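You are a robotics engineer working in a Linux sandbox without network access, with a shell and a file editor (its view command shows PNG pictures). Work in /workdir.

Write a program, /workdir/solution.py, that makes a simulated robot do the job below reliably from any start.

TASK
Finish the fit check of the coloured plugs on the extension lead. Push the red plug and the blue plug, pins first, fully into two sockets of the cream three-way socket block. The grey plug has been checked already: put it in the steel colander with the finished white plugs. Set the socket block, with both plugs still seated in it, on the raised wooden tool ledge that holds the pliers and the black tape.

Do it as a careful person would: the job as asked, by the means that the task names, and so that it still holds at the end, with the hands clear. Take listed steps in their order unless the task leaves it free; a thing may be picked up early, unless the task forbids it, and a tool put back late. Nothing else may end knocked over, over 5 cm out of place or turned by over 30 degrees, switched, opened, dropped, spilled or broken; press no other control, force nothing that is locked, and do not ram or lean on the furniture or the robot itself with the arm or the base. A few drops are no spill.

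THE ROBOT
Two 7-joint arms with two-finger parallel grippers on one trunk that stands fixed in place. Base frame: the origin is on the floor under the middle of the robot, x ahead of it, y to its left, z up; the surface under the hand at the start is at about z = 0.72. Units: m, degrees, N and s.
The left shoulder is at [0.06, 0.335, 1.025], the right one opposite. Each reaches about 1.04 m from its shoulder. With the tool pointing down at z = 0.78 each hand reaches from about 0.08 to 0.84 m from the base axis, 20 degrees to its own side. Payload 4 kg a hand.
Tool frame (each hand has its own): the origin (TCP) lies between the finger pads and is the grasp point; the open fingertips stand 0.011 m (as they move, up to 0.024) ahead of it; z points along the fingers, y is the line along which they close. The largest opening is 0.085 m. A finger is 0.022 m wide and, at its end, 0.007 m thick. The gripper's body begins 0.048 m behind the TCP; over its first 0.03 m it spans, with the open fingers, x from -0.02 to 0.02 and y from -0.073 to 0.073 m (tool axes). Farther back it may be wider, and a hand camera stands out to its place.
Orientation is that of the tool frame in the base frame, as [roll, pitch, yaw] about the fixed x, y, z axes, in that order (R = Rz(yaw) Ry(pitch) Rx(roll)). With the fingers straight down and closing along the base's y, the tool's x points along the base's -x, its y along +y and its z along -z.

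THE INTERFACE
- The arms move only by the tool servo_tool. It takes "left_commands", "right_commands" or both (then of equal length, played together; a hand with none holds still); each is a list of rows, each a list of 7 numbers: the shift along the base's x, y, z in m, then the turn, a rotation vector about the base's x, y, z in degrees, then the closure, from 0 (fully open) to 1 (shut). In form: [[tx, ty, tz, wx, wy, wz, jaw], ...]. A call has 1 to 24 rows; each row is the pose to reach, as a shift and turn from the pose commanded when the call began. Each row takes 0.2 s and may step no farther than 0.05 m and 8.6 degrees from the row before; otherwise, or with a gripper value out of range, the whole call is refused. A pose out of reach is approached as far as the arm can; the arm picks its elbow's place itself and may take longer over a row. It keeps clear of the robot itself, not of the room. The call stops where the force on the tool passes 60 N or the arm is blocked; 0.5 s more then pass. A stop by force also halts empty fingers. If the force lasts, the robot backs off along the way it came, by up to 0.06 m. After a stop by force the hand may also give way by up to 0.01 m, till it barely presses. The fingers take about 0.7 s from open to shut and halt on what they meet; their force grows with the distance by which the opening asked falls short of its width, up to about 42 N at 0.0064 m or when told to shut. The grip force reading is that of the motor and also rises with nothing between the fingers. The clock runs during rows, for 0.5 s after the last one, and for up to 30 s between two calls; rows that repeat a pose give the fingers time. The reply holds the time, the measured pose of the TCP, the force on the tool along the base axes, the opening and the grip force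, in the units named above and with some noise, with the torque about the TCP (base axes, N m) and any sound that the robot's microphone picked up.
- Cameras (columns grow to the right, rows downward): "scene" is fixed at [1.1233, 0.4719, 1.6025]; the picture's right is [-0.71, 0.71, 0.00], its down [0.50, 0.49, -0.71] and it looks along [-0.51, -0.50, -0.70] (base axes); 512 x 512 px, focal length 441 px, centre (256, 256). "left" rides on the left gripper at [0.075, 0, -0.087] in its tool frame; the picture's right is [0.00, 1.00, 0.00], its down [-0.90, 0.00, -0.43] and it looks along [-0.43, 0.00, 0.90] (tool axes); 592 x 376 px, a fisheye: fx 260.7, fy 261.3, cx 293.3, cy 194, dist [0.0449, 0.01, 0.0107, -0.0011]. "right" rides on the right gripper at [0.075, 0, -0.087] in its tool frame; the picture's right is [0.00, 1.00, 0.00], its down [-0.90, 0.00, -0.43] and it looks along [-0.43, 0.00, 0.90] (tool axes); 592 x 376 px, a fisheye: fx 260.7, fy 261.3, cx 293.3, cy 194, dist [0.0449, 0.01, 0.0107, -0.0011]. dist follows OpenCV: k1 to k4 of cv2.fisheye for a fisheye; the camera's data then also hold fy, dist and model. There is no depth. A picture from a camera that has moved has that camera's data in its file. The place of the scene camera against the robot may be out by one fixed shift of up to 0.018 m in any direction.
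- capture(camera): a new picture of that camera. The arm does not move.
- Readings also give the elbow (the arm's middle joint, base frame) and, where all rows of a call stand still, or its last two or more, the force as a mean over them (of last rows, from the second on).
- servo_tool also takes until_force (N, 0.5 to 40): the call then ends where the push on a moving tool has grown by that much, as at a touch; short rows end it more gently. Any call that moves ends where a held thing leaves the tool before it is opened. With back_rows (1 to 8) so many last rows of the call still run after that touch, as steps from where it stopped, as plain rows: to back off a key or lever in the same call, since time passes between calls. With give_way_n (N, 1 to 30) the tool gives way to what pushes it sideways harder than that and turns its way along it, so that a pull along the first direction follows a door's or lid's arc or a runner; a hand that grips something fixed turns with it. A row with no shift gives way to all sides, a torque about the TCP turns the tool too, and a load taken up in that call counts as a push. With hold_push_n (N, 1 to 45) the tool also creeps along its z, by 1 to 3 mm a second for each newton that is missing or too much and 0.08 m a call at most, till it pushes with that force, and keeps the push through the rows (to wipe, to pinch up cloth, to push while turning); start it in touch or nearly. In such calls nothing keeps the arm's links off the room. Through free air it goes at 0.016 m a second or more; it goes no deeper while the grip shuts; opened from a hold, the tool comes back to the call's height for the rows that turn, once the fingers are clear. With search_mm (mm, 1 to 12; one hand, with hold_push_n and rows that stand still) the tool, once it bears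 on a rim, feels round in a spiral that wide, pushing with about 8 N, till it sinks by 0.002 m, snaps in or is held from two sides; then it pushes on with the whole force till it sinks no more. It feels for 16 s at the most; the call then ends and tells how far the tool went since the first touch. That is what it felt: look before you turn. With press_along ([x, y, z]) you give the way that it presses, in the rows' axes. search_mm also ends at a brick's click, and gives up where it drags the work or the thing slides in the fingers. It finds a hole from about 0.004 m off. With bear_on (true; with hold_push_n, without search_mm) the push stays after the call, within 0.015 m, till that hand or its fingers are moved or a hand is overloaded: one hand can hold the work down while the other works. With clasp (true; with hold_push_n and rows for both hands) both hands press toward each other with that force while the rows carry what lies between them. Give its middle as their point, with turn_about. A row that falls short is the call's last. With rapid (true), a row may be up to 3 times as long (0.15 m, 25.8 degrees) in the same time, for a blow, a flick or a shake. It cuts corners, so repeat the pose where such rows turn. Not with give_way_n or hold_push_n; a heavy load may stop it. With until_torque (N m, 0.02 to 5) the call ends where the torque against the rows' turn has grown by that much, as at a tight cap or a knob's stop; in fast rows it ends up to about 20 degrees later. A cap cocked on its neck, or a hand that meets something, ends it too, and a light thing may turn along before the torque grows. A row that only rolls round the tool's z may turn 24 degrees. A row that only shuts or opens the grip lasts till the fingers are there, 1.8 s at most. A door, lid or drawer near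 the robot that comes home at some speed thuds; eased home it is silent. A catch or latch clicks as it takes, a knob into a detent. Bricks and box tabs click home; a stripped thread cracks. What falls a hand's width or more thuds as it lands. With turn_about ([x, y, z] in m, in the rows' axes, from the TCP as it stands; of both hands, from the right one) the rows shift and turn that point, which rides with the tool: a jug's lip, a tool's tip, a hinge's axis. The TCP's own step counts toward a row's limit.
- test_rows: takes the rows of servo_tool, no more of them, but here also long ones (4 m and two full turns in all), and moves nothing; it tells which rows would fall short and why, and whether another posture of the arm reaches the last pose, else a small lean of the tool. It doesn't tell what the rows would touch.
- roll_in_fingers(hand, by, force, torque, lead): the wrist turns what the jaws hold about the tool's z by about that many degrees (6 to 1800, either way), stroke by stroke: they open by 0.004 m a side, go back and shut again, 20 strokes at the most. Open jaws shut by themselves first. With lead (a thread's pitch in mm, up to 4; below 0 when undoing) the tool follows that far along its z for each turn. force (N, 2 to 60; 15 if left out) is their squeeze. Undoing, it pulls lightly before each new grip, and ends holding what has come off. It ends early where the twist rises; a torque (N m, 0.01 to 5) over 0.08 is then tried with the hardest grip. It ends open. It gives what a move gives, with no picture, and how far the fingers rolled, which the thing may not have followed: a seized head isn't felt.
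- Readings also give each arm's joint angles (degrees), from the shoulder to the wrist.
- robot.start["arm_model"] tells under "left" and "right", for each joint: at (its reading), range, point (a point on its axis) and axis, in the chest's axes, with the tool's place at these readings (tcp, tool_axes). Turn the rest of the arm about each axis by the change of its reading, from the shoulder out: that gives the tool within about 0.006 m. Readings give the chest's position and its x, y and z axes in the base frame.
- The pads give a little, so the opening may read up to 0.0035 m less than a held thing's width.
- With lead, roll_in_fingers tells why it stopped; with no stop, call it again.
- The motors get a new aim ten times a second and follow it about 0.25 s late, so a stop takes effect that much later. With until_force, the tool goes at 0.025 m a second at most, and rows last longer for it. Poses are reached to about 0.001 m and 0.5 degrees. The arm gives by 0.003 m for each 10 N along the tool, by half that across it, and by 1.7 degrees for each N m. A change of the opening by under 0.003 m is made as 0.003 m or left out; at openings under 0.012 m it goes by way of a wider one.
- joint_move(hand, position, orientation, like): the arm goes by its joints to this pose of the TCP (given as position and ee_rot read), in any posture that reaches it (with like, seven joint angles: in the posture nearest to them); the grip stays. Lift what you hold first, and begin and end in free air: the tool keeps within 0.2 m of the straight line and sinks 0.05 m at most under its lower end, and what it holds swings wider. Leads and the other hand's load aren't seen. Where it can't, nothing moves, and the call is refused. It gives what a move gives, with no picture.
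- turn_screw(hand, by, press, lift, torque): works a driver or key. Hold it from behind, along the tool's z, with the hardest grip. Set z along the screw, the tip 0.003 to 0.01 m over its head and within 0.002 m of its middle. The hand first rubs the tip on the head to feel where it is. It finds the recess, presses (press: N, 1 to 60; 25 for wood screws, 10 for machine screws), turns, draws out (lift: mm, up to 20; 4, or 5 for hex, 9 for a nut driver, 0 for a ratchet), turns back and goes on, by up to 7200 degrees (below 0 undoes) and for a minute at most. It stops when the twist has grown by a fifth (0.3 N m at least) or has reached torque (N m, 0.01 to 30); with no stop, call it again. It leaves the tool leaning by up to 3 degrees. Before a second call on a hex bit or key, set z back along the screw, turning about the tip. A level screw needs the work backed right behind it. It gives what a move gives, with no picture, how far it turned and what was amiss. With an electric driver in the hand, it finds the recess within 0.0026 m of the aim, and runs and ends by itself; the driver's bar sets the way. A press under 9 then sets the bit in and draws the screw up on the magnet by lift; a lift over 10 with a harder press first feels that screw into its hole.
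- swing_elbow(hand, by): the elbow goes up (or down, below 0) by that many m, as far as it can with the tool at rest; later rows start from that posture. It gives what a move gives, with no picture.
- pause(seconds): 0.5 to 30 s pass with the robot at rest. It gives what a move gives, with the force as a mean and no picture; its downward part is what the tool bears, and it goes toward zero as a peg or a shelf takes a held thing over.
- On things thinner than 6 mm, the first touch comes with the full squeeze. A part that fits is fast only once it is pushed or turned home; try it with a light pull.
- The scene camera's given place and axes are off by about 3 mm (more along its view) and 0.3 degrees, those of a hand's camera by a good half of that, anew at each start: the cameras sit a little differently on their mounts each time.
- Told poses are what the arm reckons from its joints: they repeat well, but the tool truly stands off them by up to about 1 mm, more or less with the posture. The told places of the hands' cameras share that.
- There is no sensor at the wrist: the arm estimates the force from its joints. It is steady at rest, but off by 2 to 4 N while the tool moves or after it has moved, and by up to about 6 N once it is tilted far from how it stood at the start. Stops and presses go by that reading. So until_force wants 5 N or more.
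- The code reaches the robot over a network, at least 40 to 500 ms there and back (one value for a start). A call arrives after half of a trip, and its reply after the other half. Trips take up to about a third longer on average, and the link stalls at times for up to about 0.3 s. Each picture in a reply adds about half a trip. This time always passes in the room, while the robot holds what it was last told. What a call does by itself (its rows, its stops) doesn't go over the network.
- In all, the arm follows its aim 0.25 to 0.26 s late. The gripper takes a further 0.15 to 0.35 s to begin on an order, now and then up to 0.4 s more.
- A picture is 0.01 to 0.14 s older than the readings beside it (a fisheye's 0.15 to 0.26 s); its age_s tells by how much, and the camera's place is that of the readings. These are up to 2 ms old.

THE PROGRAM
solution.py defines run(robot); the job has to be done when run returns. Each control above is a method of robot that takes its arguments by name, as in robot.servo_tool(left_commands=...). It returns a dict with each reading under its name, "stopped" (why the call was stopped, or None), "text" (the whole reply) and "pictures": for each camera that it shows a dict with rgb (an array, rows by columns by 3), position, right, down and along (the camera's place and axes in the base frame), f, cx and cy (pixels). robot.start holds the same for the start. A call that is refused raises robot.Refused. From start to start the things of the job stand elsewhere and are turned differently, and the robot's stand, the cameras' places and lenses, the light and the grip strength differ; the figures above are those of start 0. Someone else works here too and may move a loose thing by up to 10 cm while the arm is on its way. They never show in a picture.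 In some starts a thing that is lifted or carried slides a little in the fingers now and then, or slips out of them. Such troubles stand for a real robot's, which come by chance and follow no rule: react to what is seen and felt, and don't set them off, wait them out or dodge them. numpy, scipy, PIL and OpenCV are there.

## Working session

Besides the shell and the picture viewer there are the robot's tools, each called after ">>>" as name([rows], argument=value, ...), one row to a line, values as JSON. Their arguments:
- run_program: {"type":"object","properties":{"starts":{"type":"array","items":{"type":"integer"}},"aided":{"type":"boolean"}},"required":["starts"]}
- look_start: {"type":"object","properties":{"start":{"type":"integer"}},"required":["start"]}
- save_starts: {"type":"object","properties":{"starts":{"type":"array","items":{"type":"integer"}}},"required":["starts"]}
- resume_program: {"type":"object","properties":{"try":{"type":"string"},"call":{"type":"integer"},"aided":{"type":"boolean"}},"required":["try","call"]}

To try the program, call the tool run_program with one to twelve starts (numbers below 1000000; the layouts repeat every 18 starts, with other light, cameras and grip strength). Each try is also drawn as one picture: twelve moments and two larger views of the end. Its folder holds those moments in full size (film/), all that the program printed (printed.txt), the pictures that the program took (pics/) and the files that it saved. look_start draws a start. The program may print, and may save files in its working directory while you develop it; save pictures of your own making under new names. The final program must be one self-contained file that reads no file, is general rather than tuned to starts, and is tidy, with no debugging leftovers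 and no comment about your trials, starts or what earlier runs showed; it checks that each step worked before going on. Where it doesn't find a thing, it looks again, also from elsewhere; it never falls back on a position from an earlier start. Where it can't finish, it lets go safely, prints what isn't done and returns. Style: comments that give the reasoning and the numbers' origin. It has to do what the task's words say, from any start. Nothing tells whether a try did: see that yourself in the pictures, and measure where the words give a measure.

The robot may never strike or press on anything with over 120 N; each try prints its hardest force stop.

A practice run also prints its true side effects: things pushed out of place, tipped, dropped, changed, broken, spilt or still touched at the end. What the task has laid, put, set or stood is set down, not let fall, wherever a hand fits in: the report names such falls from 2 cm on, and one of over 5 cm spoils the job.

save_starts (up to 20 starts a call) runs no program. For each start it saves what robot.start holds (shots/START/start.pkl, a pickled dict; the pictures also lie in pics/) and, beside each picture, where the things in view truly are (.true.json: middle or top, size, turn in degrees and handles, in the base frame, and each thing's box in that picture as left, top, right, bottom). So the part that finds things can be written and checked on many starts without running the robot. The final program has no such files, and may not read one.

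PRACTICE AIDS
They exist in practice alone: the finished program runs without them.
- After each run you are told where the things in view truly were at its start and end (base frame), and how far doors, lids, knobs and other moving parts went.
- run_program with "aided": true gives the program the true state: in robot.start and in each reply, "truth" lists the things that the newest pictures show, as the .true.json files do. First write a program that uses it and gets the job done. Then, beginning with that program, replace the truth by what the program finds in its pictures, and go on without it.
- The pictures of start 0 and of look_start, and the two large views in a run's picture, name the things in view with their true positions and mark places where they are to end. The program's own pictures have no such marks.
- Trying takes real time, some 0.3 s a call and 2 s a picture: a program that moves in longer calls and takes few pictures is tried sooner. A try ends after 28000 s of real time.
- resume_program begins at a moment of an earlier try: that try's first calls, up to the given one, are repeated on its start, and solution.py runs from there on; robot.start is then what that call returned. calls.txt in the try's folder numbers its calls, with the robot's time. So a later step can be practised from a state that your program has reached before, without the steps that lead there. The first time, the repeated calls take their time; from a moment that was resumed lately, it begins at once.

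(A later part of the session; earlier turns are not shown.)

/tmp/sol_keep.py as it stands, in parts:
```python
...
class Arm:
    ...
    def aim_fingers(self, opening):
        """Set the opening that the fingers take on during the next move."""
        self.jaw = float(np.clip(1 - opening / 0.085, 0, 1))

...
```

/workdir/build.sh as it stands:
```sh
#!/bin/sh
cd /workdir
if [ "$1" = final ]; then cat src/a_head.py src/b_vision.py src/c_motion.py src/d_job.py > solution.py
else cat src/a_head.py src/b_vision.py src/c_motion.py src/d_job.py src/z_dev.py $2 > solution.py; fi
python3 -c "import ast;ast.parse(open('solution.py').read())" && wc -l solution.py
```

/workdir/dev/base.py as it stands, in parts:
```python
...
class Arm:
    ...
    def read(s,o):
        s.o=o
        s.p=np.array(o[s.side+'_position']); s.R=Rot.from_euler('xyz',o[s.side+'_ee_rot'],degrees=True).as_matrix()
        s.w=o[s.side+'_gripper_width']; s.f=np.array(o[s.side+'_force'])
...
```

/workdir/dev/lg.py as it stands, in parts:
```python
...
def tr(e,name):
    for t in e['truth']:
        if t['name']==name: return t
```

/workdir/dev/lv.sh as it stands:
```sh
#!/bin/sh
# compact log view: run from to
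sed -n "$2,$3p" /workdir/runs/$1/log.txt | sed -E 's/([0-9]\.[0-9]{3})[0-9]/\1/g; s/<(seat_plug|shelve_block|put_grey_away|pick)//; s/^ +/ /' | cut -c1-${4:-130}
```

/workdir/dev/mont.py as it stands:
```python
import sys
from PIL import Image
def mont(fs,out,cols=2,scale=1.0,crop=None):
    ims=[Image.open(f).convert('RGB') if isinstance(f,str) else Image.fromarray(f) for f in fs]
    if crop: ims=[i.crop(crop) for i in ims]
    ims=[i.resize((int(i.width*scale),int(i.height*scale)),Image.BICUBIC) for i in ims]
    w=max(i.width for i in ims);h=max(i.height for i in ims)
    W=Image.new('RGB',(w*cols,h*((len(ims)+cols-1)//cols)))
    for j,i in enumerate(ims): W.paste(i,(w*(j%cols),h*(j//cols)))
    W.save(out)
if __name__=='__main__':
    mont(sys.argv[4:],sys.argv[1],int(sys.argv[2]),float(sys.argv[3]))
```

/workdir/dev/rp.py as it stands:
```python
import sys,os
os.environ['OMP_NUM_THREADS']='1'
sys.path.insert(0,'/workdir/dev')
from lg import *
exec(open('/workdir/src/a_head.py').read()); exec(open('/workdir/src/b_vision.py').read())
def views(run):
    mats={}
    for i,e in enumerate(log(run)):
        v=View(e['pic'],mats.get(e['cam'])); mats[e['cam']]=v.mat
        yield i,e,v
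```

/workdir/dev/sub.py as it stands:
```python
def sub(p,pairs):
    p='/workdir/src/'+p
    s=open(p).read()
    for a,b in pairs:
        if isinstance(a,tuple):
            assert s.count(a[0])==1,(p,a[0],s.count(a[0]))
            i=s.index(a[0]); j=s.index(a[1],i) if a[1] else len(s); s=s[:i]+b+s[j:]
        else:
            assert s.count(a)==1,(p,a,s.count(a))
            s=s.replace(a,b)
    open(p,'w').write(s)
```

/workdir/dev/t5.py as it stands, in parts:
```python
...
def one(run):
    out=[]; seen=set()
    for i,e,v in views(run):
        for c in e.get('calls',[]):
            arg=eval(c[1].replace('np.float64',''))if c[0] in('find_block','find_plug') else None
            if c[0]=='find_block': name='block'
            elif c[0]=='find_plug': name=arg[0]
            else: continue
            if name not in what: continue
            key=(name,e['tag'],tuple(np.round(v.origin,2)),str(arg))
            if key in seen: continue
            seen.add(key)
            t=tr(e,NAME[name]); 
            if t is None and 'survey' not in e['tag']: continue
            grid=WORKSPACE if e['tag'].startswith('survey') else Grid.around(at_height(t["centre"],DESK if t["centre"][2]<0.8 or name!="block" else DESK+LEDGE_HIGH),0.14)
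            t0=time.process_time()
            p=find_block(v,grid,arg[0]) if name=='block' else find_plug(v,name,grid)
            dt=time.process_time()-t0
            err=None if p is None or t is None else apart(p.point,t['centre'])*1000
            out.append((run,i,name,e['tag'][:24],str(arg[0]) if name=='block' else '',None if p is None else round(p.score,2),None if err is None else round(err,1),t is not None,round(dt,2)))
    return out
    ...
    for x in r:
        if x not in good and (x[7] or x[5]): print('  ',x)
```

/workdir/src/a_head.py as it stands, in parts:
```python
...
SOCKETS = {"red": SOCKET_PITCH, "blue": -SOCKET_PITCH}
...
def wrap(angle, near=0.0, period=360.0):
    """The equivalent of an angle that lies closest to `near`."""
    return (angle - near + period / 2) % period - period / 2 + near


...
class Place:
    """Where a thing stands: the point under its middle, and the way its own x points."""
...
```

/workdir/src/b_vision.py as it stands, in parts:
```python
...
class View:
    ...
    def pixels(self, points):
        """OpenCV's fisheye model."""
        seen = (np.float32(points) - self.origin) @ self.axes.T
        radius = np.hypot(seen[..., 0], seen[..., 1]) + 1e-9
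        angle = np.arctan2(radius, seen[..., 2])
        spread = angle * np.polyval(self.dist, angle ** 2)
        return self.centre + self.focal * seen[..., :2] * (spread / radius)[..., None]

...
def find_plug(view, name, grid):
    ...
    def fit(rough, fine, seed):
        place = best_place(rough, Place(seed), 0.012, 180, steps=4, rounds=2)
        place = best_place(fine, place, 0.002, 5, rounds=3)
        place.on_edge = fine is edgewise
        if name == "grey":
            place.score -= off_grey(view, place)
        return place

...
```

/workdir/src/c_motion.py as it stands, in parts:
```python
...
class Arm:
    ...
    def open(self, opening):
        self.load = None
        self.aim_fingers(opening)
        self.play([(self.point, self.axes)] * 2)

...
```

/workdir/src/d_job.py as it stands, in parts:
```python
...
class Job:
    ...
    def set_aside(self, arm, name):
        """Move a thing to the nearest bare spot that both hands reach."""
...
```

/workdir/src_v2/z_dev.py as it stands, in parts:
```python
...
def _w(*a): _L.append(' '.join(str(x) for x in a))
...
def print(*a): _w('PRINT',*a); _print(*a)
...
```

```bash
cd /workdir && dev/lv.sh 021_start24 1 50 150; sed -i "s/WORKSPACE if e\['tag'\].startswith('survey')/WORKSPACE if 'survey' in e['tag']/; s/None if err is None else round(err,1),t is not None,round(dt,2))/None if err is None else round(err,1),t is not None,round(dt,2),bool(p and p.on_edge))/; s/if x not in good and (x\[7\] or x\[5\])/if x[9] or x not in good and (x[7] or x[5])/" dev/t5.py; python3 dev/t5.py red,blue,grey,green '01[5-9]*' 2>&1 | cut -c1-170 | tail -30
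```

```text
1 68.5 R park<recover [0.419, -0.48, 1.000] w 0.0 f -0.1 [-22, 14, 1, 100, 0, 67, 24]
2 69.4 L park<recover [0.450, 0.420, 1.000] w 0.050 f 0.5 [-15, 15, -2, 98, 0, 67, 148]
3 72.3 R travel<look_from<survey [0.561, -0.200, 1.000] w 0.085 f -0.4 
4 PIC 0 right look_from<survey
 = find_block Place([ 0.605 -0.203] -60.8 s1.46)
 = find_plug red Place([ 0.633  -0.145] -152.5 s0.87)
 = find_plug blue Place([ 0.551 -0.075] 178.8 s0.89)
 = find_plug grey Place([ 0.599 -0.299] -180.0 s0.95)
 = find_plug green Place([ 0.579 -0.446] -179.4 s0.90)
5 77.2 R travel<close_in<uncover [0.606, -0.203, 0.869] w 0.085 f -0.2 
6 79.1 R travel<close_in<uncover [0.606, -0.203, 0.820] w 0.085 f -1.2 
7 PIC 1 right close_in<uncover
 = find_block Place([ 0.605  -0.202] -60.4 s1.69)
 = lead_on_top block []
8 81.7 R travel<look_from<find_lead_end [0.605, -0.204, 0.87] w 0.085 f -0.4 
9 83.1 R travel<look_from<find_lead_end [0.652, -0.326, 0.869] w 0.085 f 0.2 
10 83.9 R travel<look_from<find_lead_end [0.652, -0.325, 0.855] w 0.085 f 0.9 
11 PIC 2 right look_from<find_lead_end
 = find_block Place([ 0.605 -0.204] -60.8 s1.60)
 = lead_mark 1 0.118
12 86.4 R travel<look_from<find_lead_end [0.523, -0.099, 0.870] w 0.085 f -0.5 
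13 87.2 R travel<look_from<find_lead_end [0.524, -0.099, 0.855] w 0.085 f -0.8 
14 PIC 3 right look_from<find_lead_end
 = find_block Place([ 0.603 -0.202] -60.4 s1.59)
 = lead_mark -1 0.485
 = free_spot [ 0.528 -0.135  0.72 ]
15 89.0 R travel<close_in<uncover [0.633, -0.145, 0.869] w 0.039 f -1.5 
16 90.0 R travel<close_in<uncover [0.634, -0.145, 0.807] w 0.039 f 0.3 
17 PIC 4 right close_in<uncover
 = find_plug red Place([ 0.636 -0.142] -154.4 s0.92)
18 91.6 R tip_over<close_in<uncover [0.635, -0.138, 0.807] w 0.050 f 0.6 
19 94.0 R lower<tip_over<close_in [0.635, -0.138, 0.763] w 0.050 f -0.2 
20 95.4 R tip_over<close_in<uncover [0.620, -0.106, 0.764] w 0.050 f -0.8 
21 96.9 R rise<tip_over<close_in [0.620, -0.106, 0.825] w 0.039 f -0.8 
22 97.9 R travel<close_in<uncover [0.619, -0.106, 0.869] w 0.039 f -1.0 
23 98.8 R travel<close_in<uncover [0.637, -0.141, 0.869] w 0.039 f 0.1 
24 99.8 R travel<close_in<uncover [0.637, -0.143, 0.807] w 0.039 f 1.0 
25 PIC 5 right close_in<uncover
 T red plug [0.632, -0.12, 0.727] 117.0 90
 = find_plug red Place([ 0.632 -0.12  ] 28.1 s0.88)
26 101.1 R travel<close_in<uncover [0.633, -0.119, 0.807] w 0.039 f 0.2 
27 PIC 6 right close_in<uncover
 = find_plug red Place([ 0.632 -0.118] 26.9 s0.96)
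 = lead_on_top red []
28 102.3 R grip<set_aside [0.632, -0.118, 0.771] w 0.039 f -0.3 
29 104.1 R lower<grip [0.632, -0.117, 0.745] w 0.039 f -1.1 
30 105.8 R shut<grip [0.632, -0.117, 0.745] w 0.028 f -1.0 
31 107.2 R set_aside<bring_in_reach [0.633, -0.118, 0.84] w 0.028 f -0.3 
32 108.0 R put_on_desk<set_aside<bring_in_reach [0.632, -0.118, 0.839] w 0.028 f -0.4 
33 109.1 R put_on_desk<set_aside<bring_in_reach [0.528, -0.134, 0.839] w 0.028 f -0.3 
   ('018_start102', 0, 'green', 'look_from<survey<seat_pl', '', 0.91, None, False, 0.09, False)
   ('018_start102', 12, 'green', 'look_from<survey<put_gre', '', 0.88, None, False, 0.14, False)
   ('018_start102', 19, 'green', 'look_from<survey<shelve_', '', 0.9, None, False, 0.11, False)
   ('018_start103', 0, 'green', 'look_from<survey<seat_pl', '', 0.77, None, False, 0.11, False)
   ('018_start103', 12, 'green', 'look_from<survey<put_gre', '', 0.8, None, False, 0.15, False)
   ('018_start103', 19, 'green', 'look_from<survey<shelve_', '', 0.76, None, False, 0.16, False)
   ('018_start104', 0, 'green', 'look_from<survey<seat_pl', '', 0.89, None, False, 0.17, False)
   ('018_start104', 12, 'green', 'look_from<survey<put_gre', '', 0.9, None, False, 0.14, False)
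   ('018_start104', 19, 'green', 'look_from<survey<shelve_', '', 0.88, None, False, 0.14, False)
   ('018_start105', 0, 'green', 'look_from<survey<seat_pl', '', 0.89, None, False, 0.15, False)
   ('018_start105', 12, 'green', 'look_from<survey<put_gre', '', 0.91, None, False, 0.09, False)
   ('018_start105', 19, 'green', 'look_from<survey<shelve_', '', 0.91, None, False, 0.15, False)
   ('018_start106', 0, 'green', 'look_from<survey<seat_pl', '', 0.75, None, False, 0.1, False)
   ('018_start106', 12, 'green', 'look_from<survey<put_gre', '', 0.75, None, False, 0.14, False)
   ('018_start106', 19, 'green', 'look_from<survey<shelve_', '', 0.76, None, False, 0.09, False)
   ('018_start107', 0, 'green', 'look_from<survey<seat_pl', '', 0.89, None, False, 0.16, False)
   ('018_start107', 7, 'green', 'look_from<survey<seat_pl', '', 0.9, None, False, 0.14, False)
   ('018_start107', 12, 'green', 'look_from<survey<put_gre', '', 0.91, None, False, 0.09, False)
   ('018_start107', 19, 'green', 'look_from<survey<shelve_', '', 0.9, None, False, 0.09, False)
   ('018_start110', 0, 'green', 'look_from<survey<seat_pl', '', 0.89, None, False, 0.1, False)
   ('018_start110', 13, 'green', 'look_from<survey<put_gre', '', 0.9, None, False, 0.13, False)
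   ('018_start110', 20, 'green', 'look_from<survey<shelve_', '', 0.88, None, False, 0.13, False)
   ('019_start1', 0, 'green', 'look_from<survey<seat_pl', '', 0.88, None, False, 0.11, False)
   ('019_start1', 12, 'green', 'look_from<survey<put_gre', '', 0.86, None, False, 0.15, False)
   ('019_start1', 19, 'green', 'look_from<survey<shelve_', '', 0.88, None, False, 0.13, False)
   ('019_start22', 0, 'green', 'look_from<survey<seat_pl', '', 0.88, None, False, 0.09, False)
   ('019_start22', 12, 'green', 'look_from<survey<put_gre', '', 0.89, None, False, 0.09, False)
   ('019_start22', 19, 'green', 'look_from<survey<shelve_', '', 0.88, None, False, 0.09, False)
   ('019_start25', 0, 'green', 'look_from<survey<seat_pl', '', 0.91, np.float64(8.3), True, 0.13, False)
   ('019_start25', 19, 'green', 'look_from<survey<shelve_', '', 0.92, np.float64(7.3), True, 0.12, False)
```

```bash
cd /workdir && python3 dev/t5.py red,blue,grey,green '0[12]*' > /tmp/t5.txt 2>&1; grep -v "^   " /tmp/t5.txt; grep "True)$" /tmp/t5.txt | cut -c1-150; echo; grep "^   " /tmp/t5.txt | grep -v "True)$" | grep -v green | grep -v "'018_" | cut -c1-150 | head -40
```

```text
red 131 good 118 min score [0.48, 0.51, 0.68, 0.69, 0.7, 0.71, 0.71, 0.72] time 0.14351145038167937
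blue 127 good 118 min score [0.78, 0.78, 0.79, 0.8, 0.8, 0.8, 0.8, 0.82] time 0.11425196850393698
grey 171 good 154 min score [np.float64(0.8), np.float64(0.87), np.float64(0.87), 0.88, np.float64(0.88), 0.89, np.float64(0.89), 0.9] time 0.9574269005847953
green 180 good 87 min score [0.86, 0.86, 0.86, 0.86, 0.87, 0.87, 0.87, 0.87] time 0.11766666666666667
   ('020_start24', 5, 'red', 'look_from<survey<seat_pl', '', 0.9, np.float64(9.0), True, 0.18, True)
   ('020_start24', 7, 'red', 'close_in<uncover<pick', '', 0.91, np.float64(6.2), True, 0.21, True)
   ('020_start24', 8, 'red', 'close_in<uncover<pick', '', 0.92, np.float64(5.4), True, 0.23, True)
   ('020_start24', 10, 'red', 'close_in<uncover<pick', '', 0.92, np.float64(6.3), True, 0.17, True)
   ('020_start24', 15, 'red', 'close_in<uncover<pick', '', 0.92, np.float64(4.9), True, 0.15, True)
   ('020_start24', 17, 'red', 'close_in<uncover<pick', '', 0.94, np.float64(6.3), True, 0.24, True)
   ('020_start24', 18, 'red', 'close_in<uncover<pick', '', 0.94, np.float64(5.7), True, 0.17, True)
   ('020_start24', 21, 'red', 'close_in<uncover<pick', '', 0.91, np.float64(6.1), True, 0.14, True)
   ('020_start24', 22, 'red', 'look_from<survey<close_i', '', 0.9, np.float64(11.4), True, 0.15, True)
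   ('020_start24', 23, 'red', 'close_in<uncover<pick', '', 0.92, np.float64(4.0), True, 0.23, True)
   ('020_start24', 24, 'red', 'close_in<uncover<pick', '', 0.93, np.float64(4.8), True, 0.2, True)
   ('020_start24', 35, 'red', 'close_in<uncover<pick', '', 0.94, np.float64(6.7), True, 0.19, True)
   ('020_start24', 37, 'red', 'close_in<uncover<pick', '', 0.93, np.float64(6.1), True, 0.18, True)
   ('021_start24', 0, 'red', 'look_from<survey<seat_pl', '', 0.87, np.float64(10.3), True, 0.24, True)
   ('021_start24', 4, 'red', 'close_in<uncover<pick', '', 0.93, np.float64(5.8), True, 0.21, True)
   ('020_start25', 13, 'blue', 'close_in<uncover<pick', '', 0.92, np.float64(2.0), True, 0.24, True)

   ('011_start47', 0, 'red', 'survey<seat', '', 0.63, np.float64(21.5), True, 0.17, False)
   ('016_start61', 0, 'red', 'survey<seat_plug', '', 0.64, np.float64(16.1), True, 0.14, False)
```

```bash
cd /workdir && cat > /tmp/v.py <<'EOF'
exec(open('/workdir/dev/rp.py').read())
from mont import mont
ims=[]
for run,k,n in (('020_start25',13,'blue'),('011_start47',0,'red'),('016_start61',0,'red')):
    for i,e,v in views(run):
        if i==k:
            t=tr(e,n+' plug'); print(t)
            px=v.pixels(np.array(t['centre'])).astype(int)
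            y0=max(0,px[1]-60); x0=max(0,px[0]-70)
            ims.append(e['pic']['rgb'][y0:y0+120,x0:x0+140])
mont(ims,'/tmp/m.png',3,2.5)
EOF
python3 /tmp/v.py; grep -n -A14 "PIC 13 " runs/020_start25/log.txt | cut -c1-140
```

```text
{'name': 'blue plug', 'centre': [0.545, -0.086, 0.742], 'size': [0.029, 0.015, 0.054], 'yaw': 50.0, 'tilt': 120, 'foot_top_z': [0.716, 0.768]}
{'name': 'red plug', 'centre': [0.55, 0.075, 0.727], 'size': [0.029, 0.015, 0.054], 'yaw': -90.0, 'tilt': 90, 'foot_top_z': [0.72, 0.735]}
{'name': 'red plug', 'centre': [0.5, 0.075, 0.727], 'size': [0.029, 0.015, 0.054], 'yaw': -90.0, 'tilt': 90, 'foot_top_z': [0.72, 0.735]}
121:83 PIC 13 left close_in<uncover<pick
122-      = find_plug blue Place([ 0.543  -0.0836] -141.2 s0.56)
123-      = lead_on_top blue n270 -0.092..0.735
124-84 172.6 L lift_lead<uncover<pick [0.5394, -0.0799, 0.8067] w 0.018 f 0.2 
125-85 173.5 L lift_lead<uncover<pick [0.5419, -0.0821, 0.7858] w 0.0184 f 9.2 
126-86 175.6 L lower<lift_lead<uncover [0.5399, -0.0807, 0.7594] w 0.018 f 1.1 
127-87 177.4 L shut<lift_lead<uncover [0.5401, -0.0809, 0.7596] w 0.0 f 1.1 
128-88 178.9 L open<lift_lead<uncover [0.5401, -0.0809, 0.7596] w 0.018 f 1.0 
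129-89 179.8 L rise<lift_lead<uncover [0.5398, -0.0801, 0.7886] w 0.018 f -0.8 
130-90 183.0 L travel<close_in<uncover [0.5435, -0.0846, 0.807] w 0.04 f 0.2 
131-91 PIC 14 left close_in<uncover<pick
132-      T blue plug [0.559, -0.092, 0.727] -43.0 90
133-      = find_plug blue Place([ 0.5596 -0.0912] -133.1 s0.94)
134-92 184.3 L travel<close_in<uncover [0.5592, -0.0927, 0.8072] w 0.04 f -0.2 
135-93 PIC 15 left close_in<uncover<pick
```

View /tmp/m.png

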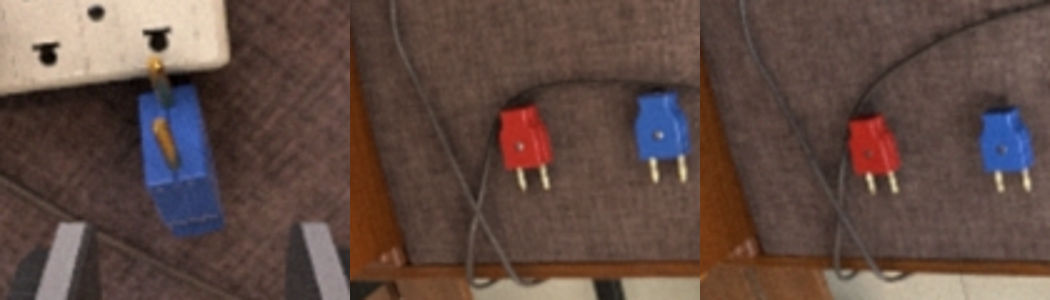

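```bash
cd /workdir && cat > /tmp/e.py <<'EOF'
exec(open('/workdir/dev/sub.py').read())
sub('b_vision.py',[
("Place(seed), 0.012, 180, steps=4, rounds=2)","Place(seed), 0.018, 180, steps=6, rounds=2)"),
])
EOF
python3 /tmp/e.py
cat > dev/flip.py <<'EOF'

_fle=Job.find_lead_end
def _f(self):
    _fle(self); self.places['block'].angle=wrap(self.places['block'].angle+180); _w('PRINT INJECT flip')
Job.find_lead_end=_f
_pick=Job.pick; _once=[]
def _p(self,arm,name,att):
    if name in SOCKETS and self.seated and not _once:
        _once.append(1); _w('PRINT INJECT set_aside block'); self.set_aside(self.right,'block')
    return _pick(self,arm,name,att)
Job.pick=_p
EOF
./build.sh dev dev/flip.py; python3 dev/t5.py red,blue,grey '0[12]*' > /tmp/t5.txt 2>&1; grep -v "^   " /tmp/t5.txt; grep "^   " /tmp/t5.txt | grep -v "start2[45]'" | grep -v green | grep -v "'018_" | cut -c1-150 | head
```

```text
1318 solution.py
red 131 good 118 min score [0.48, 0.51, 0.68, 0.69, 0.7, 0.71, 0.71, 0.72] time 0.28396946564885495
blue 127 good 118 min score [0.78, 0.78, 0.79, 0.8, 0.8, 0.8, 0.8, 0.82] time 0.2185826771653543
grey 171 good 154 min score [np.float64(0.8), np.float64(0.87), 0.88, np.float64(0.88), np.float64(0.88), 0.89, np.float64(0.89), 0.9] time 1.8828654970760235
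   ('011_start47', 0, 'red', 'survey<seat', '', 0.63, np.float64(21.4), True, 0.41, False)
   ('016_start61', 0, 'red', 'survey<seat_plug', '', 0.64, np.float64(16.1), True, 0.26, False)
```

>>> run_program(starts=[0,20,22], aided=true)

```text
start 0: the program ran to its end; ended at 501 s after 260 calls; force stops 0; side effects: none; picture: runs/022_start0/film.png
truly, at the start (base frame, m): red plug middle [0.55, 0.025, 0.727], turned -90.0 degrees; three-way socket block middle [0.614, -0.169, 0.73], turned 22.0 degrees; blue plug middle [0.55, -0.075, 0.727], turned -90.0 degrees; grey plug middle [0.6, -0.3, 0.727], turned -90.0 degrees; steel colander middle [0.825, -0.194, 0.763], turned -117.0 degrees; tool ledge top [0.65, 0.275, 0.805], turned -90.0 degrees; pliers handle middle [0.647, 0.244, 0.81], turned to 0.0 degrees (shut 0.0, open 36.0); steel pliers middle [0.652, 0.232, 0.809], turned -90.0 degrees; green plug middle [0.58, -0.45, 0.727], turned -90.0 degrees; insulating tape roll middle [0.714, 0.271, 0.814], turned -70.0 degrees; black screwdriver middle [0.666, 0.32, 0.814], turned 95.0 degrees; glass cup middle [0.766, 0.239, 0.839], turned -90.0 degrees
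truly, at the end (base frame, m): red plug middle [0.553, 0.264, 0.836], turned 180.0 degrees; three-way socket block middle [0.553, 0.292, 0.815], turned 0.0 degrees; blue plug middle [0.554, 0.32, 0.836], turned 180.0 degrees; grey plug middle [0.808, -0.194, 0.744], turned -96.0 degrees; steel colander middle [0.825, -0.194, 0.763], turned -117.0 degrees; tool ledge top [0.65, 0.275, 0.805], turned -90.0 degrees; black screwdriver middle [0.666, 0.32, 0.814], turned 95.0 degrees; green plug middle [0.58, -0.45, 0.727], turned -90.0 degrees; pliers handle middle [0.647, 0.244, 0.81], turned to 0.0 degrees (shut 0.0, open 36.0); steel pliers middle [0.652, 0.232, 0.809], turned -90.0 degrees; insulating tape roll middle [0.714, 0.271, 0.814], turned -70.0 degrees; orange tester screwdriver middle [0.71, -0.484, 0.726], turned 0.0 degrees; glass cup middle [0.766, 0.239, 0.839], turned -90.0 degrees; extension cord middle [0.585, 0.097, 0.746]
truly, parts that move: pliers handle turns from 0 (shut) to 36 (open) degrees: 0 at the start, 0 to 0 on the way, 0 at the end; right box flap turns from 0 (shut) to 212 (open) degrees: 212 at the start, 212 to 212 on the way, 212 at the end; left box flap turns from 0 (shut) to 204 (open) degrees: 204 at the start, 204 to 204 on the way, 204 at the end
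trying to set the socket block on the ledge: a held thing slipped out near the left hand
trying to set the socket block on the ledge: a held thing slipped out near the left hand
trying to set the socket block on the ledge: a held thing slipped out near the left hand
all done

start 20: the program ran to its end; ended at 1007 s after 489 calls; force stops 0; side effects: none; picture: runs/022_start20/film.png
truly, at the start (base frame, m): red plug middle [0.55, 0.075, 0.727], turned -90.0 degrees; three-way socket block middle [0.594, 0.026, 0.73], turned -92.0 degrees; blue plug middle [0.55, -0.025, 0.727], turned -90.0 degrees; grey plug middle [0.6, -0.25, 0.727], turned -90.0 degrees; steel colander middle [0.825, -0.144, 0.763], turned -117.0 degrees; tool ledge top [0.65, 0.325, 0.805], turned -90.0 degrees; pliers handle middle [0.647, 0.294, 0.81], turned to 0.0 degrees (shut 0.0, open 36.0); steel pliers middle [0.652, 0.282, 0.809], turned -90.0 degrees; insulating tape roll middle [0.714, 0.321, 0.814], turned -70.0 degrees; extension cord middle [0.538, 0.096, 0.698]; glass cup middle [0.766, 0.289, 0.839], turned -90.0 degrees; black screwdriver middle [0.666, 0.37, 0.814], turned 95.0 degrees; plug cover middle [0.733, 0.12, 0.731], turned 48.0 degrees; lead plug middle [0.733, 0.12, 0.724], turned 48.0 degrees; white plug middle [0.787, 0.12, 0.761], turned 172.0 degrees; white plug middle [0.789, 0.076, 0.746], turned 1.0 degrees
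truly, at the end (base frame, m): red plug middle [0.556, 0.293, 0.836], turned -179.0 degrees; three-way socket block middle [0.556, 0.321, 0.815], turned 1.0 degrees; blue plug middle [0.554, 0.349, 0.837], turned 1.0 degrees; grey plug middle [0.809, -0.147, 0.743], turned -96.0 degrees; steel colander middle [0.825, -0.144, 0.763], turned -117.0 degrees; tool ledge top [0.65, 0.325, 0.805], turned -90.0 degrees; pliers handle middle [0.647, 0.294, 0.81], turned to 0.0 degrees (shut 0.0, open 36.0); black screwdriver middle [0.666, 0.37, 0.814], turned 95.0 degrees; steel pliers middle [0.652, 0.282, 0.809], turned -90.0 degrees; green plug middle [0.58, -0.4, 0.727], turned -90.0 degrees; insulating tape roll middle [0.714, 0.321, 0.814], turned -70.0 degrees; glass cup middle [0.766, 0.289, 0.839], turned -90.0 degrees; orange tester screwdriver middle [0.71, -0.434, 0.726], turned 0.0 degrees; extension cord middle [0.549, 0.139, 0.727]
truly, parts that move: pliers handle turns from 0 (shut) to 36 (open) degrees: 0 at the start, 0 to 0 on the way, 0 at the end; right box flap turns from 0 (shut) to 212 (open) degrees: 212 at the start, 212 to 212 on the way, 212 at the end; left box flap turns from 0 (shut) to 204 (open) degrees: 204 at the start, 204 to 204 on the way, 204 at the end
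trying to seat the red and blue plugs: the red plug stood -0.001 m proud of the block
trying to seat the red and blue plugs: the red plug stood -0.001 m proud of the block
trying to seat the red and blue plugs: the red plug stood -0.001 m proud of the block
trying to seat the red and blue plugs: the red plug stood -0.001 m proud of the block
trying to seat the red and blue plugs: the red plug stood -0.001 m proud of the block
all done

start 22: the program ran to its end; ended at 326 s after 172 calls; force stops 0; side effects: none; picture: runs/022_start22/film.png
truly, at the start (base frame, m): red plug middle [0.5, 0.025, 0.727], turned -90.0 degrees; three-way socket block middle [0.546, -0.175, 0.73], turned -17.0 degrees; blue plug middle [0.5, -0.075, 0.727], turned -90.0 degrees; grey plug middle [0.55, -0.3, 0.727], turned -90.0 degrees; steel colander middle [0.775, -0.194, 0.763], turned -117.0 degrees; tool ledge top [0.6, 0.275, 0.805], turned -90.0 degrees; pliers handle middle [0.597, 0.244, 0.81], turned to 0.0 degrees (shut 0.0, open 36.0); steel pliers middle [0.602, 0.232, 0.809], turned -90.0 degrees; green plug middle [0.53, -0.45, 0.727], turned -90.0 degrees; insulating tape roll middle [0.664, 0.271, 0.814], turned -70.0 degrees; glass cup middle [0.716, 0.239, 0.839], turned -90.0 degrees; black screwdriver middle [0.616, 0.32, 0.814], turned 95.0 degrees; extension cord middle [0.453, 0.007, 0.677]; plug cover middle [0.683, 0.07, 0.731], turned 48.0 degrees; lead plug middle [0.683, 0.07, 0.724], turned 48.0 degrees; white plug middle [0.737, 0.07, 0.761], turned 172.0 degrees
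truly, at the end (base frame, m): red plug middle [0.504, 0.249, 0.836], turned 179.0 degrees; three-way socket block middle [0.504, 0.277, 0.815], turned -1.0 degrees; blue plug middle [0.505, 0.305, 0.836], turned 179.0 degrees; grey plug middle [0.762, -0.195, 0.744], turned -95.0 degrees; steel colander middle [0.775, -0.194, 0.763], turned -117.0 degrees; tool ledge top [0.6, 0.275, 0.805], turned -90.0 degrees; black screwdriver middle [0.616, 0.32, 0.814], turned 95.0 degrees; green plug middle [0.53, -0.45, 0.727], turned -90.0 degrees; pliers handle middle [0.597, 0.244, 0.81], turned to 0.0 degrees (shut 0.0, open 36.0); steel pliers middle [0.602, 0.232, 0.809], turned -90.0 degrees; insulating tape roll middle [0.664, 0.271, 0.814], turned -70.0 degrees; glass cup middle [0.716, 0.239, 0.839], turned -90.0 degrees; orange tester screwdriver middle [0.66, -0.484, 0.726], turned 0.0 degrees
truly, parts that move: pliers handle turns from 0 (shut) to 36 (open) degrees: 0 at the start, 0 to 0 on the way, 0 at the end; right box flap turns from 0 (shut) to 212 (open) degrees: 212 at the start, 212 to 212 on the way, 212 at the end; left box flap turns from 0 (shut) to 204 (open) degrees: 204 at the start, 204 to 204 on the way, 204 at the end
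all done
```

```bash
cd /workdir && grep -n "PRINT" runs/022_start0/log.txt; n=$(grep -n "slipped" runs/022_start0/log.txt | head -1 | cut -d: -f1); dev/lv.sh 022_start0 $((n-22)) $((n+85)) 190
```

```text
56:PRINT INJECT flip
141:PRINT INJECT set_aside block
256:PRINT trying to set the socket block on the ledge: a held thing slipped out near the left hand
282:PRINT trying to set the socket block on the ledge: a held thing slipped out near the left hand
309:PRINT trying to set the socket block on the ledge: a held thing slipped out near the left hand
380:PRINT all done
165 PIC 26 left look_from<see_ledge
 = find_ledge Place([0.480 0.284 ] -0.2 s0.92)
166 306.1 L travel<look_from<see_ledge [0.589, 0.283, 0.999] w 0.050 f 2.1 
167 PIC 27 left look_from<see_ledge
 = find_block None
 = free_lane Place([0.553 0.283] -0.2 s0.92)
168 309.0 L park<survey [0.449, 0.420, 1.000] w 0.050 f 2.9 [-16, 15, -3, 98, 0, 67, 148]
169 311.5 R travel<look_from<survey [0.560, -0.199, 0.999] w 0.039 f -1.0 
170 PIC 28 right look_from<survey
 = find_block Place([ 0.621 -0.018] -66.1 s1.66)
 = find_plug green Place([ 0.582 -0.446] -179.4 s0.89)
171 316.8 R park<_p [0.420, -0.480, 0.999] w 0.039 f -0.9 [-23, 14, 0, 99, 0, 67, 23]
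172 320.9 L travel<close_in<uncover [0.621, -0.018, 0.870] w 0.055 f 0.8 
173 322.2 L travel<close_in<uncover [0.621, -0.018, 0.806] w 0.055 f 1.2 
174 PIC 29 left close_in<uncover
 = find_block Place([ 0.621 -0.024 ] -65.0 s1.94)
 = lead_on_top block []
175 325.9 L grip<_p [0.622, -0.024, 0.771] w 0.055 f 1.6 
176 327.9 L lower<grip [0.622, -0.025, 0.744] w 0.055 f 2.8 
177 329.8 L shut<grip [0.621, -0.025, 0.745] w 0.037 f 3.0 
178 330.8 L rise<carry_block [0.621, -0.024, 0.774] w 0.037 f 0.8 
179 332.2 L carry_block [0.578, 0.046, 0.826] w 0.0 f 2.5 [31, 50, 4, 71, -4, 59, 55] stopped in row 4 (left hand): the held thing left the tool
PRINT trying to set the socket block on the ledge: a held thing slipped out near the left hand
180 334.3 L park<recover [0.578, 0.047, 0.939] w 0.0 f 1.8 
181 339.9 L park<recover [0.45, 0.420, 0.999] w 0.0 f 1.7 [-14, 15, -1, 98, 0, 67, 148]
182 342.0 L travel<look_from<see_ledge [0.590, 0.282, 0.999] w 0.0 f 0.7 
183 PIC 30 left look_from<see_ledge
 T red plug [0.596, -0.01, 0.753] -163.0 7
 T three-way [0.589, 0.017, 0.733] 17.0 7
 T blue plug [0.579, 0.043, 0.753] -163.0 7
 = find_block None
 = free_lane Place([0.553 0.283] -0.2 s0.92)
184 345.1 L park<survey [0.449, 0.420, 0.999] w 0.0 f 1.6 [-14, 15, -2, 98, 0, 67, 148]
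185 347.4 R travel<look_from<survey [0.560, -0.198, 0.999] w 0.039 f 0.9 
186 PIC 31 right look_from<survey
 = find_block Place([0.588 0.017] -71.1 s1.40)
 = find_plug green Place([ 0.582  -0.447] -179.4 s0.88)
187 353.9 R park<_p [0.419, -0.480, 1.000] w 0.039 f 0.7 [-23, 14, -1, 99, 0, 67, 22]
188 357.1 L travel<close_in<uncover [0.589, 0.017, 0.868] w 0.055 f 1.4 
189 358.2 L travel<close_in<uncover [0.589, 0.017, 0.807] w 0.055 f 1.5 
190 PIC 32 left close_in<uncover
 = find_block Place([0.589 0.012] -70.4 s1.81)
 = lead_on_top block []
191 362.2 L grip<_p [0.588, 0.012, 0.771] w 0.055 f 1.5 
192 364.9 L lower<grip [0.589, 0.012, 0.745] w 0.055 f 3.6 
193 366.9 L shut<grip [0.589, 0.012, 0.745] w 0.038 f 3.7 
194 367.8 L rise<carry_block [0.589, 0.012, 0.775] w 0.038 f 1.0 
195 369.4 L carry_block [0.552, 0.089, 0.855] w 0.0 f 2.0 [27, 42, 2, 81, -1, 57, 66] stopped in row 4 (left hand): the held thing left the tool
PRINT trying to set the socket block on the ledge: a held thing slipped out near the left hand
196 371.6 L park<recover [0.551, 0.089, 0.939] w 0.0 f 1.7 
197 376.6 L park<recover [0.450, 0.420, 0.999] w 0.0 f 1.1 [-15, 15, -2, 97, 0, 67, 148]
198 379.4 L travel<look_from<see_ledge [0.589, 0.284, 1.001] w 0.0 f 2.4 
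199 PIC 33 left look_from<see_ledge
 T red plug [0.556, 0.025, 0.752] -169.0 4
 T three-way [0.55, 0.054, 0.733] 11.0 4
 T blue plug [0.545, 0.08, 0.755] -169.0 4
 = find_block None
 = free_lane Place([0.553 0.283] -0.2 s0.92)
200 383.1 L park<survey [0.450, 0.419, 0.999] w 0.0 f 1.1 [-15, 15, -2, 97, 1, 67, 147]
201 385.4 R travel<look_from<survey [0.56, -0.199, 0.999] w 0.039 f 1.5 
202 PIC 34 right look_from<survey
 = find_block Place([0.550 0.056] -78.8 s1.24)
 = find_plug green Place([ 0.582 -0.446] 179.4 s0.88)
203 391.7 R park<_p [0.419, -0.480, 0.999] w 0.039 f 0.5 [-24, 14, -1, 99, 0, 67, 22]
204 395.2 L travel<close_in<uncover [0.549, 0.057, 0.871] w 0.054 f 1.1 
205 397.1 L travel<close_in<uncover [0.549, 0.056, 0.807] w 0.054 f 1.2 
206 PIC 35 left close_in<uncover
 = find_block Place([0.550 0.049] -78.0 s1.89)
 = lead_on_top block []
207 401.6 L grip<_p [0.549, 0.049, 0.771] w 0.054 f 2.4 
208 403.6 L lower<grip [0.549, 0.049, 0.745] w 0.054 f 2.2 
209 405.9 L shut<grip [0.549, 0.049, 0.745] w 0.037 f 2.2 
210 406.9 L rise<carry_block [0.549, 0.05, 0.774] w 0.037 f 0.1 
211 408.2 L carry_block [0.550, 0.089, 0.855] w 0.037 f -0.5 
212 409.8 L carry_block [0.552, 0.190, 0.855] w 0.000 f 1.4 [16, 38, 1, 89, -1, 53, 76] stopped in row 4 (left hand): the held thing left the tool
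PRINT trying to set the socket block on the ledge: a held thing slipped out near the left hand
213 411.3 L park<recover [0.551, 0.191, 0.940] w 0.0 f 1.0 
214 415.9 L park<recover [0.449, 0.419, 1.000] w 0.0 f 1.4 [-16, 15, -3, 97, 1, 67, 147]
215 417.9 L travel<look_from<see_ledge [0.590, 0.283, 0.999] w 0.0 f 0.3 
216 PIC 36 left look_from<see_ledge
 T red plug [0.555, 0.093, 0.754] 168.0 13
 T three-way [0.556, 0.121, 0.735] -12.0 13
 T blue plug [0.567, 0.147, 0.755] 168.0 13
 = find_block None
 = free_lane Place([0.553 0.283] -0.2 s0.92)
217 421.6 L park<survey [0.450, 0.420, 1.000] w 0.0 f 1.8 [-14, 15, -1, 98, 0, 67, 148]
218 424.0 R travel<look_from<survey [0.559, -0.199, 0.999] w 0.039 f -0.3 
219 PIC 37 right look_from<survey
 = find_block Place([0.559 0.122] -102.8 s1.00)
 = find_plug green Place([ 0.582 -0.446] -178.8 s0.88)
220 431.2 R park<_p [0.419, -0.480, 1.0] w 0.039 f 0.4 [-22, 14, 1, 99, 0, 67, 23]
221 434.6 L travel<close_in<uncover [0.559, 0.124, 0.869] w 0.054 f 0.8 
222 435.7 L travel<close_in<uncover [0.559, 0.123, 0.806] w 0.054 f 2.1 
223 PIC 38 left close_in<uncover
 = find_block Place([0.557 0.117] -106.1 s1.50)
 = lead_on_top block []
224 440.3 L grip<_p [0.557, 0.118, 0.770] w 0.054 f 2.1 
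225 442.3 L lower<grip [0.557, 0.117, 0.743] w 0.054 f 2.5 
226 444.3 L shut<grip [0.557, 0.117, 0.744] w 0.04 f 2.8 
227 445.9 L open<grip [0.557, 0.117, 0.744] w 0.055 f 2.8 
228 446.8 L grip<_p [0.557, 0.117, 0.747] w 0.055 f 1.6 
229 448.8 L shut<grip [0.557, 0.117, 0.748] w 0.04 f 1.9 
230 450.3 L open<grip [0.557, 0.117, 0.748] w 0.055 f 2.1 
231 451.6 L rise<_p [0.557, 0.118, 0.809] w 0.055 f 0.8 
232 452.5 L travel<close_in<uncover [0.557, 0.117, 0.806] w 0.055 f 1.8 
233 PIC 39 left close_in<uncover
 T red plug [0.555, 0.092, 0.754] 165.0 11
 T three-way [0.558, 0.121, 0.734] -15.0 11
```

View /workdir/runs/022_start0/film.png

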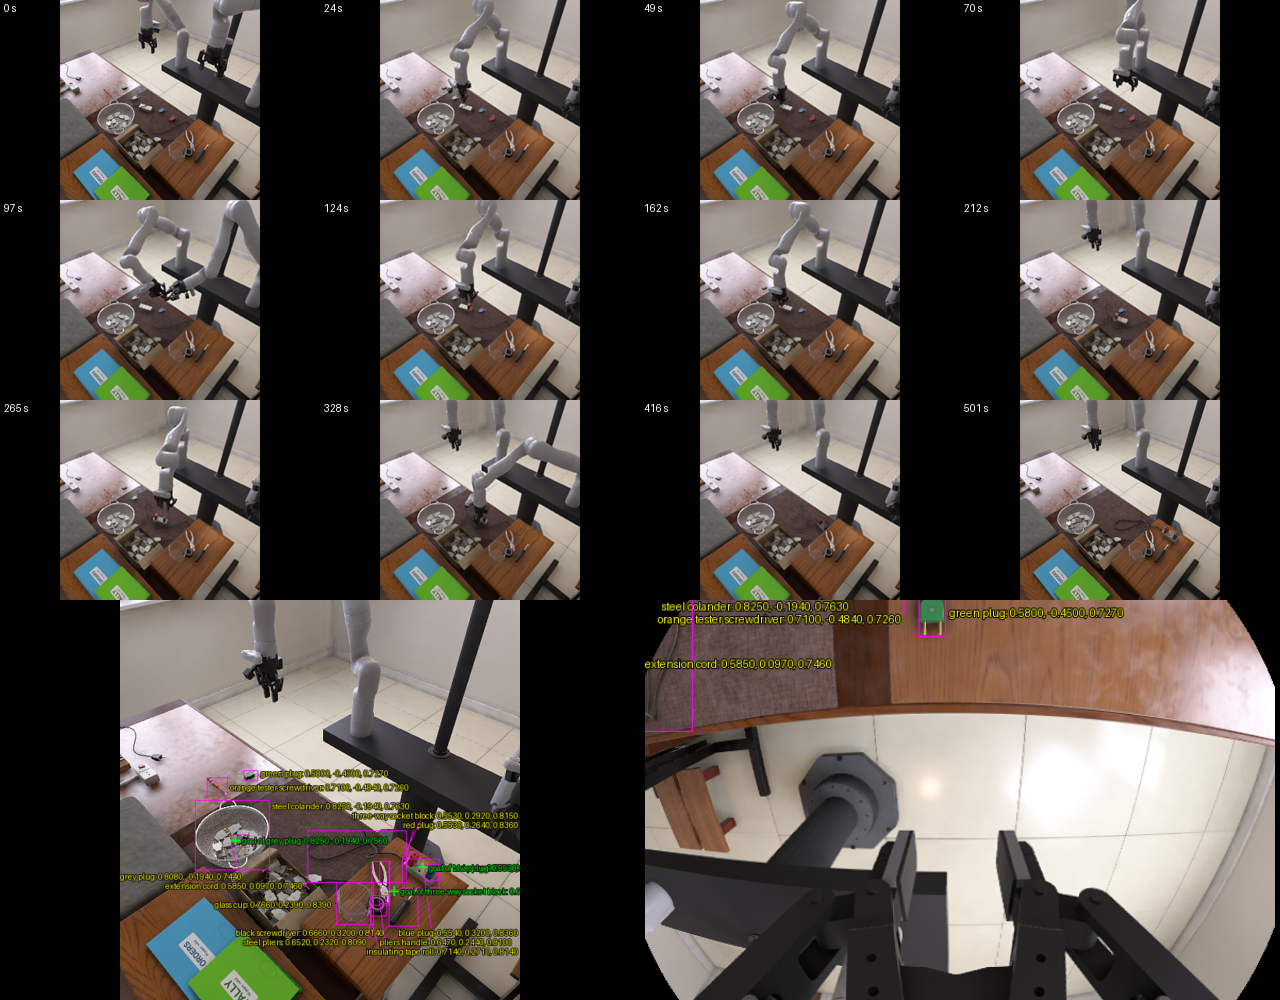

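```bash
cd /workdir && grep -n "PRINT" runs/022_start20/log.txt; n=$(grep -n "proud" runs/022_start20/log.txt | head -1 | cut -d: -f1); dev/lv.sh 022_start20 $((n-34)) $((n+2)) 150; grep -n "caught" runs/022_start{0,22}/log.txt | grep -E "lower<caught|= caught" | cut -c1-130
cat > dev/probe.py <<'EOF'

def run(robot):
    j=Job(robot); a=j.left; a.aim_fingers(0)
    p0=a.point.copy(); goal=np.array([0.552,0.089,0.855])
    for k in range(1,13):
        r=robot.servo_tool(left_commands=[list((goal-p0)/12)+[0,0,0,1.0]])
        print(r['t'],r['left_position'],r['left_force'],r['left_gripper_width'],r['left_gripper_force'],r['stopped'])
    for k in range(6):
        r=robot.servo_tool(left_commands=[[0,0.012,0,0,0,0,1.0]])
        print(r['t'],r['left_position'],r['left_force'],r['left_gripper_width'],r['left_gripper_force'],r['stopped'])
EOF
cp solution.py /tmp/sol_keep.py; ./build.sh dev dev/probe.py
```

```text
40:PRINT INJECT flip
124:PRINT trying to seat the red and blue plugs: the red plug stood -0.001 m proud of the block
201:PRINT trying to seat the red and blue plugs: the red plug stood -0.001 m proud of the block
278:PRINT trying to seat the red and blue plugs: the red plug stood -0.001 m proud of the block
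355:PRINT trying to seat the red and blue plugs: the red plug stood -0.001 m proud of the block
446:PRINT trying to seat the red and blue plugs: the red plug stood -0.001 m proud of the block
554:PRINT INJECT set_aside block
682:PRINT all done
63 131.5 L park<hand_over [0.449, 0.420, 0.999] w 0.050 f -0.6 [-14, 15, -2, 97, 0, 68, 148]
64 134.2 R travel<close_in<enter_socket [0.574, -0.102, 0.869] w 0.014 f -0.9 
65 135.4 R travel<close_in<enter_socket [0.574, -0.102, 0.829] w 0.014 f -1.0 
66 PIC 9 right close_in<enter_socket<insert
 T red plug [0.575, -0.102, 0.811] -92.0 0
 = find_block Place([ 0.545 -0.099] -2.2 s1.63)
67 137.8 R enter_socket<insert [0.559, -0.099, 0.805] w 0.014 f -2.7 
68 140.4 R lower<enter_socket<insert [0.559, -0.099, 0.786] w 0.014 f -0.5  TOUCH
69 PIC 10 right enter_socket<insert
 T red plug [0.56, -0.099, 0.768] -92.0 0
 = pin_to_hole red [ 0.013 -0.002  0.    ]
70 141.8 R rise<enter_socket<insert [0.559, -0.099, 0.789] w 0.014 f -1.5 
71 143.2 R enter_socket<insert [0.572, -0.101, 0.789] w 0.014 f -0.9 
72 146.1 R lower<enter_socket<insert [0.572, -0.101, 0.769] w 0.014 f 0.1 
73 148.9 R lower<insert [0.573, -0.101, 0.769] w 0.014 f 0.0  TOUCH
74 150.6 R open<insert [0.573, -0.101, 0.769] w 0.027 f -1.0 
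75 151.7 R rise<insert [0.572, -0.102, 0.814] w 0.027 f -1.4 
76 152.8 R travel<close_in<caught [0.572, -0.101, 0.830] w 0.026 f -1.5 
77 PIC 11 right close_in<caught
 T red plug [0.573, -0.102, 0.751] -92.0 0
 = find_block Place([ 0.545 -0.099] -3.1 s1.87)
78 156.5 R caught [0.573, -0.101, 0.823] w 0.0 f -1.7 
79 158.0 R shut<caught [0.573, -0.101, 0.823] w 0.0 f -1.7 
80 163.2 R lower<caught [0.574, -0.100, 0.800] w 0.0 f 2.3  TOUCH
81 164.2 R caught [0.572, -0.101, 0.823] w 0.0 f -1.8 
82 165.8 R open<caught [0.572, -0.100, 0.823] w 0.030 f -2.1 
83 170.1 R lower<caught [0.572, -0.100, 0.771] w 0.030 f -0.9 
84 172.1 R shut<caught [0.573, -0.100, 0.771] w 0.015 f -0.6 
85 PIC 12 right caught
86 173.5 R rise<caught [0.573, -0.102, 0.782] w 0.015 f -1.1 
87 PIC 13 right caught
 T red plug [0.574, -0.102, 0.762] -93.0 1
 = came_along False
88 175.1 R rise<caught [0.572, -0.101, 0.827] w 0.015 f -1.6 
PRINT trying to seat the red and blue plugs: the red plug stood -0.001 m proud of the block
89 176.1 R recover [0.573, -0.101, 0.849] w 0.015 f -1.3 
 = free_spot [0.633 0.    0.72 ]
runs/022_start0/log.txt:98:74 135.5 R lower<caught<seat_plug [0.6055, -0.1406, 0.8012] w 0.0 f 2.9  TOUCH
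runs/022_start0/log.txt:101:77 142.6 R lower<caught<seat_plug [0.605, -0.1421, 0.7721] w 0.031 f 0.7 
runs/022_start0/log.txt:109:      = caught red False
runs/022_start0/log.txt:127:      = caught red True
runs/022_start0/log.txt:198:      = caught blue True
runs/022_start22/log.txt:67:47 93.8 R lower<caught<seat_plug [0.5551, -0.1483, 0.8021] w 0.0 f 3.1  TOUCH
runs/022_start22/log.txt:70:50 100.7 R lower<caught<seat_plug [0.5546, -0.1492, 0.7715] w 0.0308 f 1.5 
runs/022_start22/log.txt:78:      = caught red False
runs/022_start22/log.txt:96:      = caught red True
runs/022_start22/log.txt:182:      = caught blue True
1317 solution.py
```

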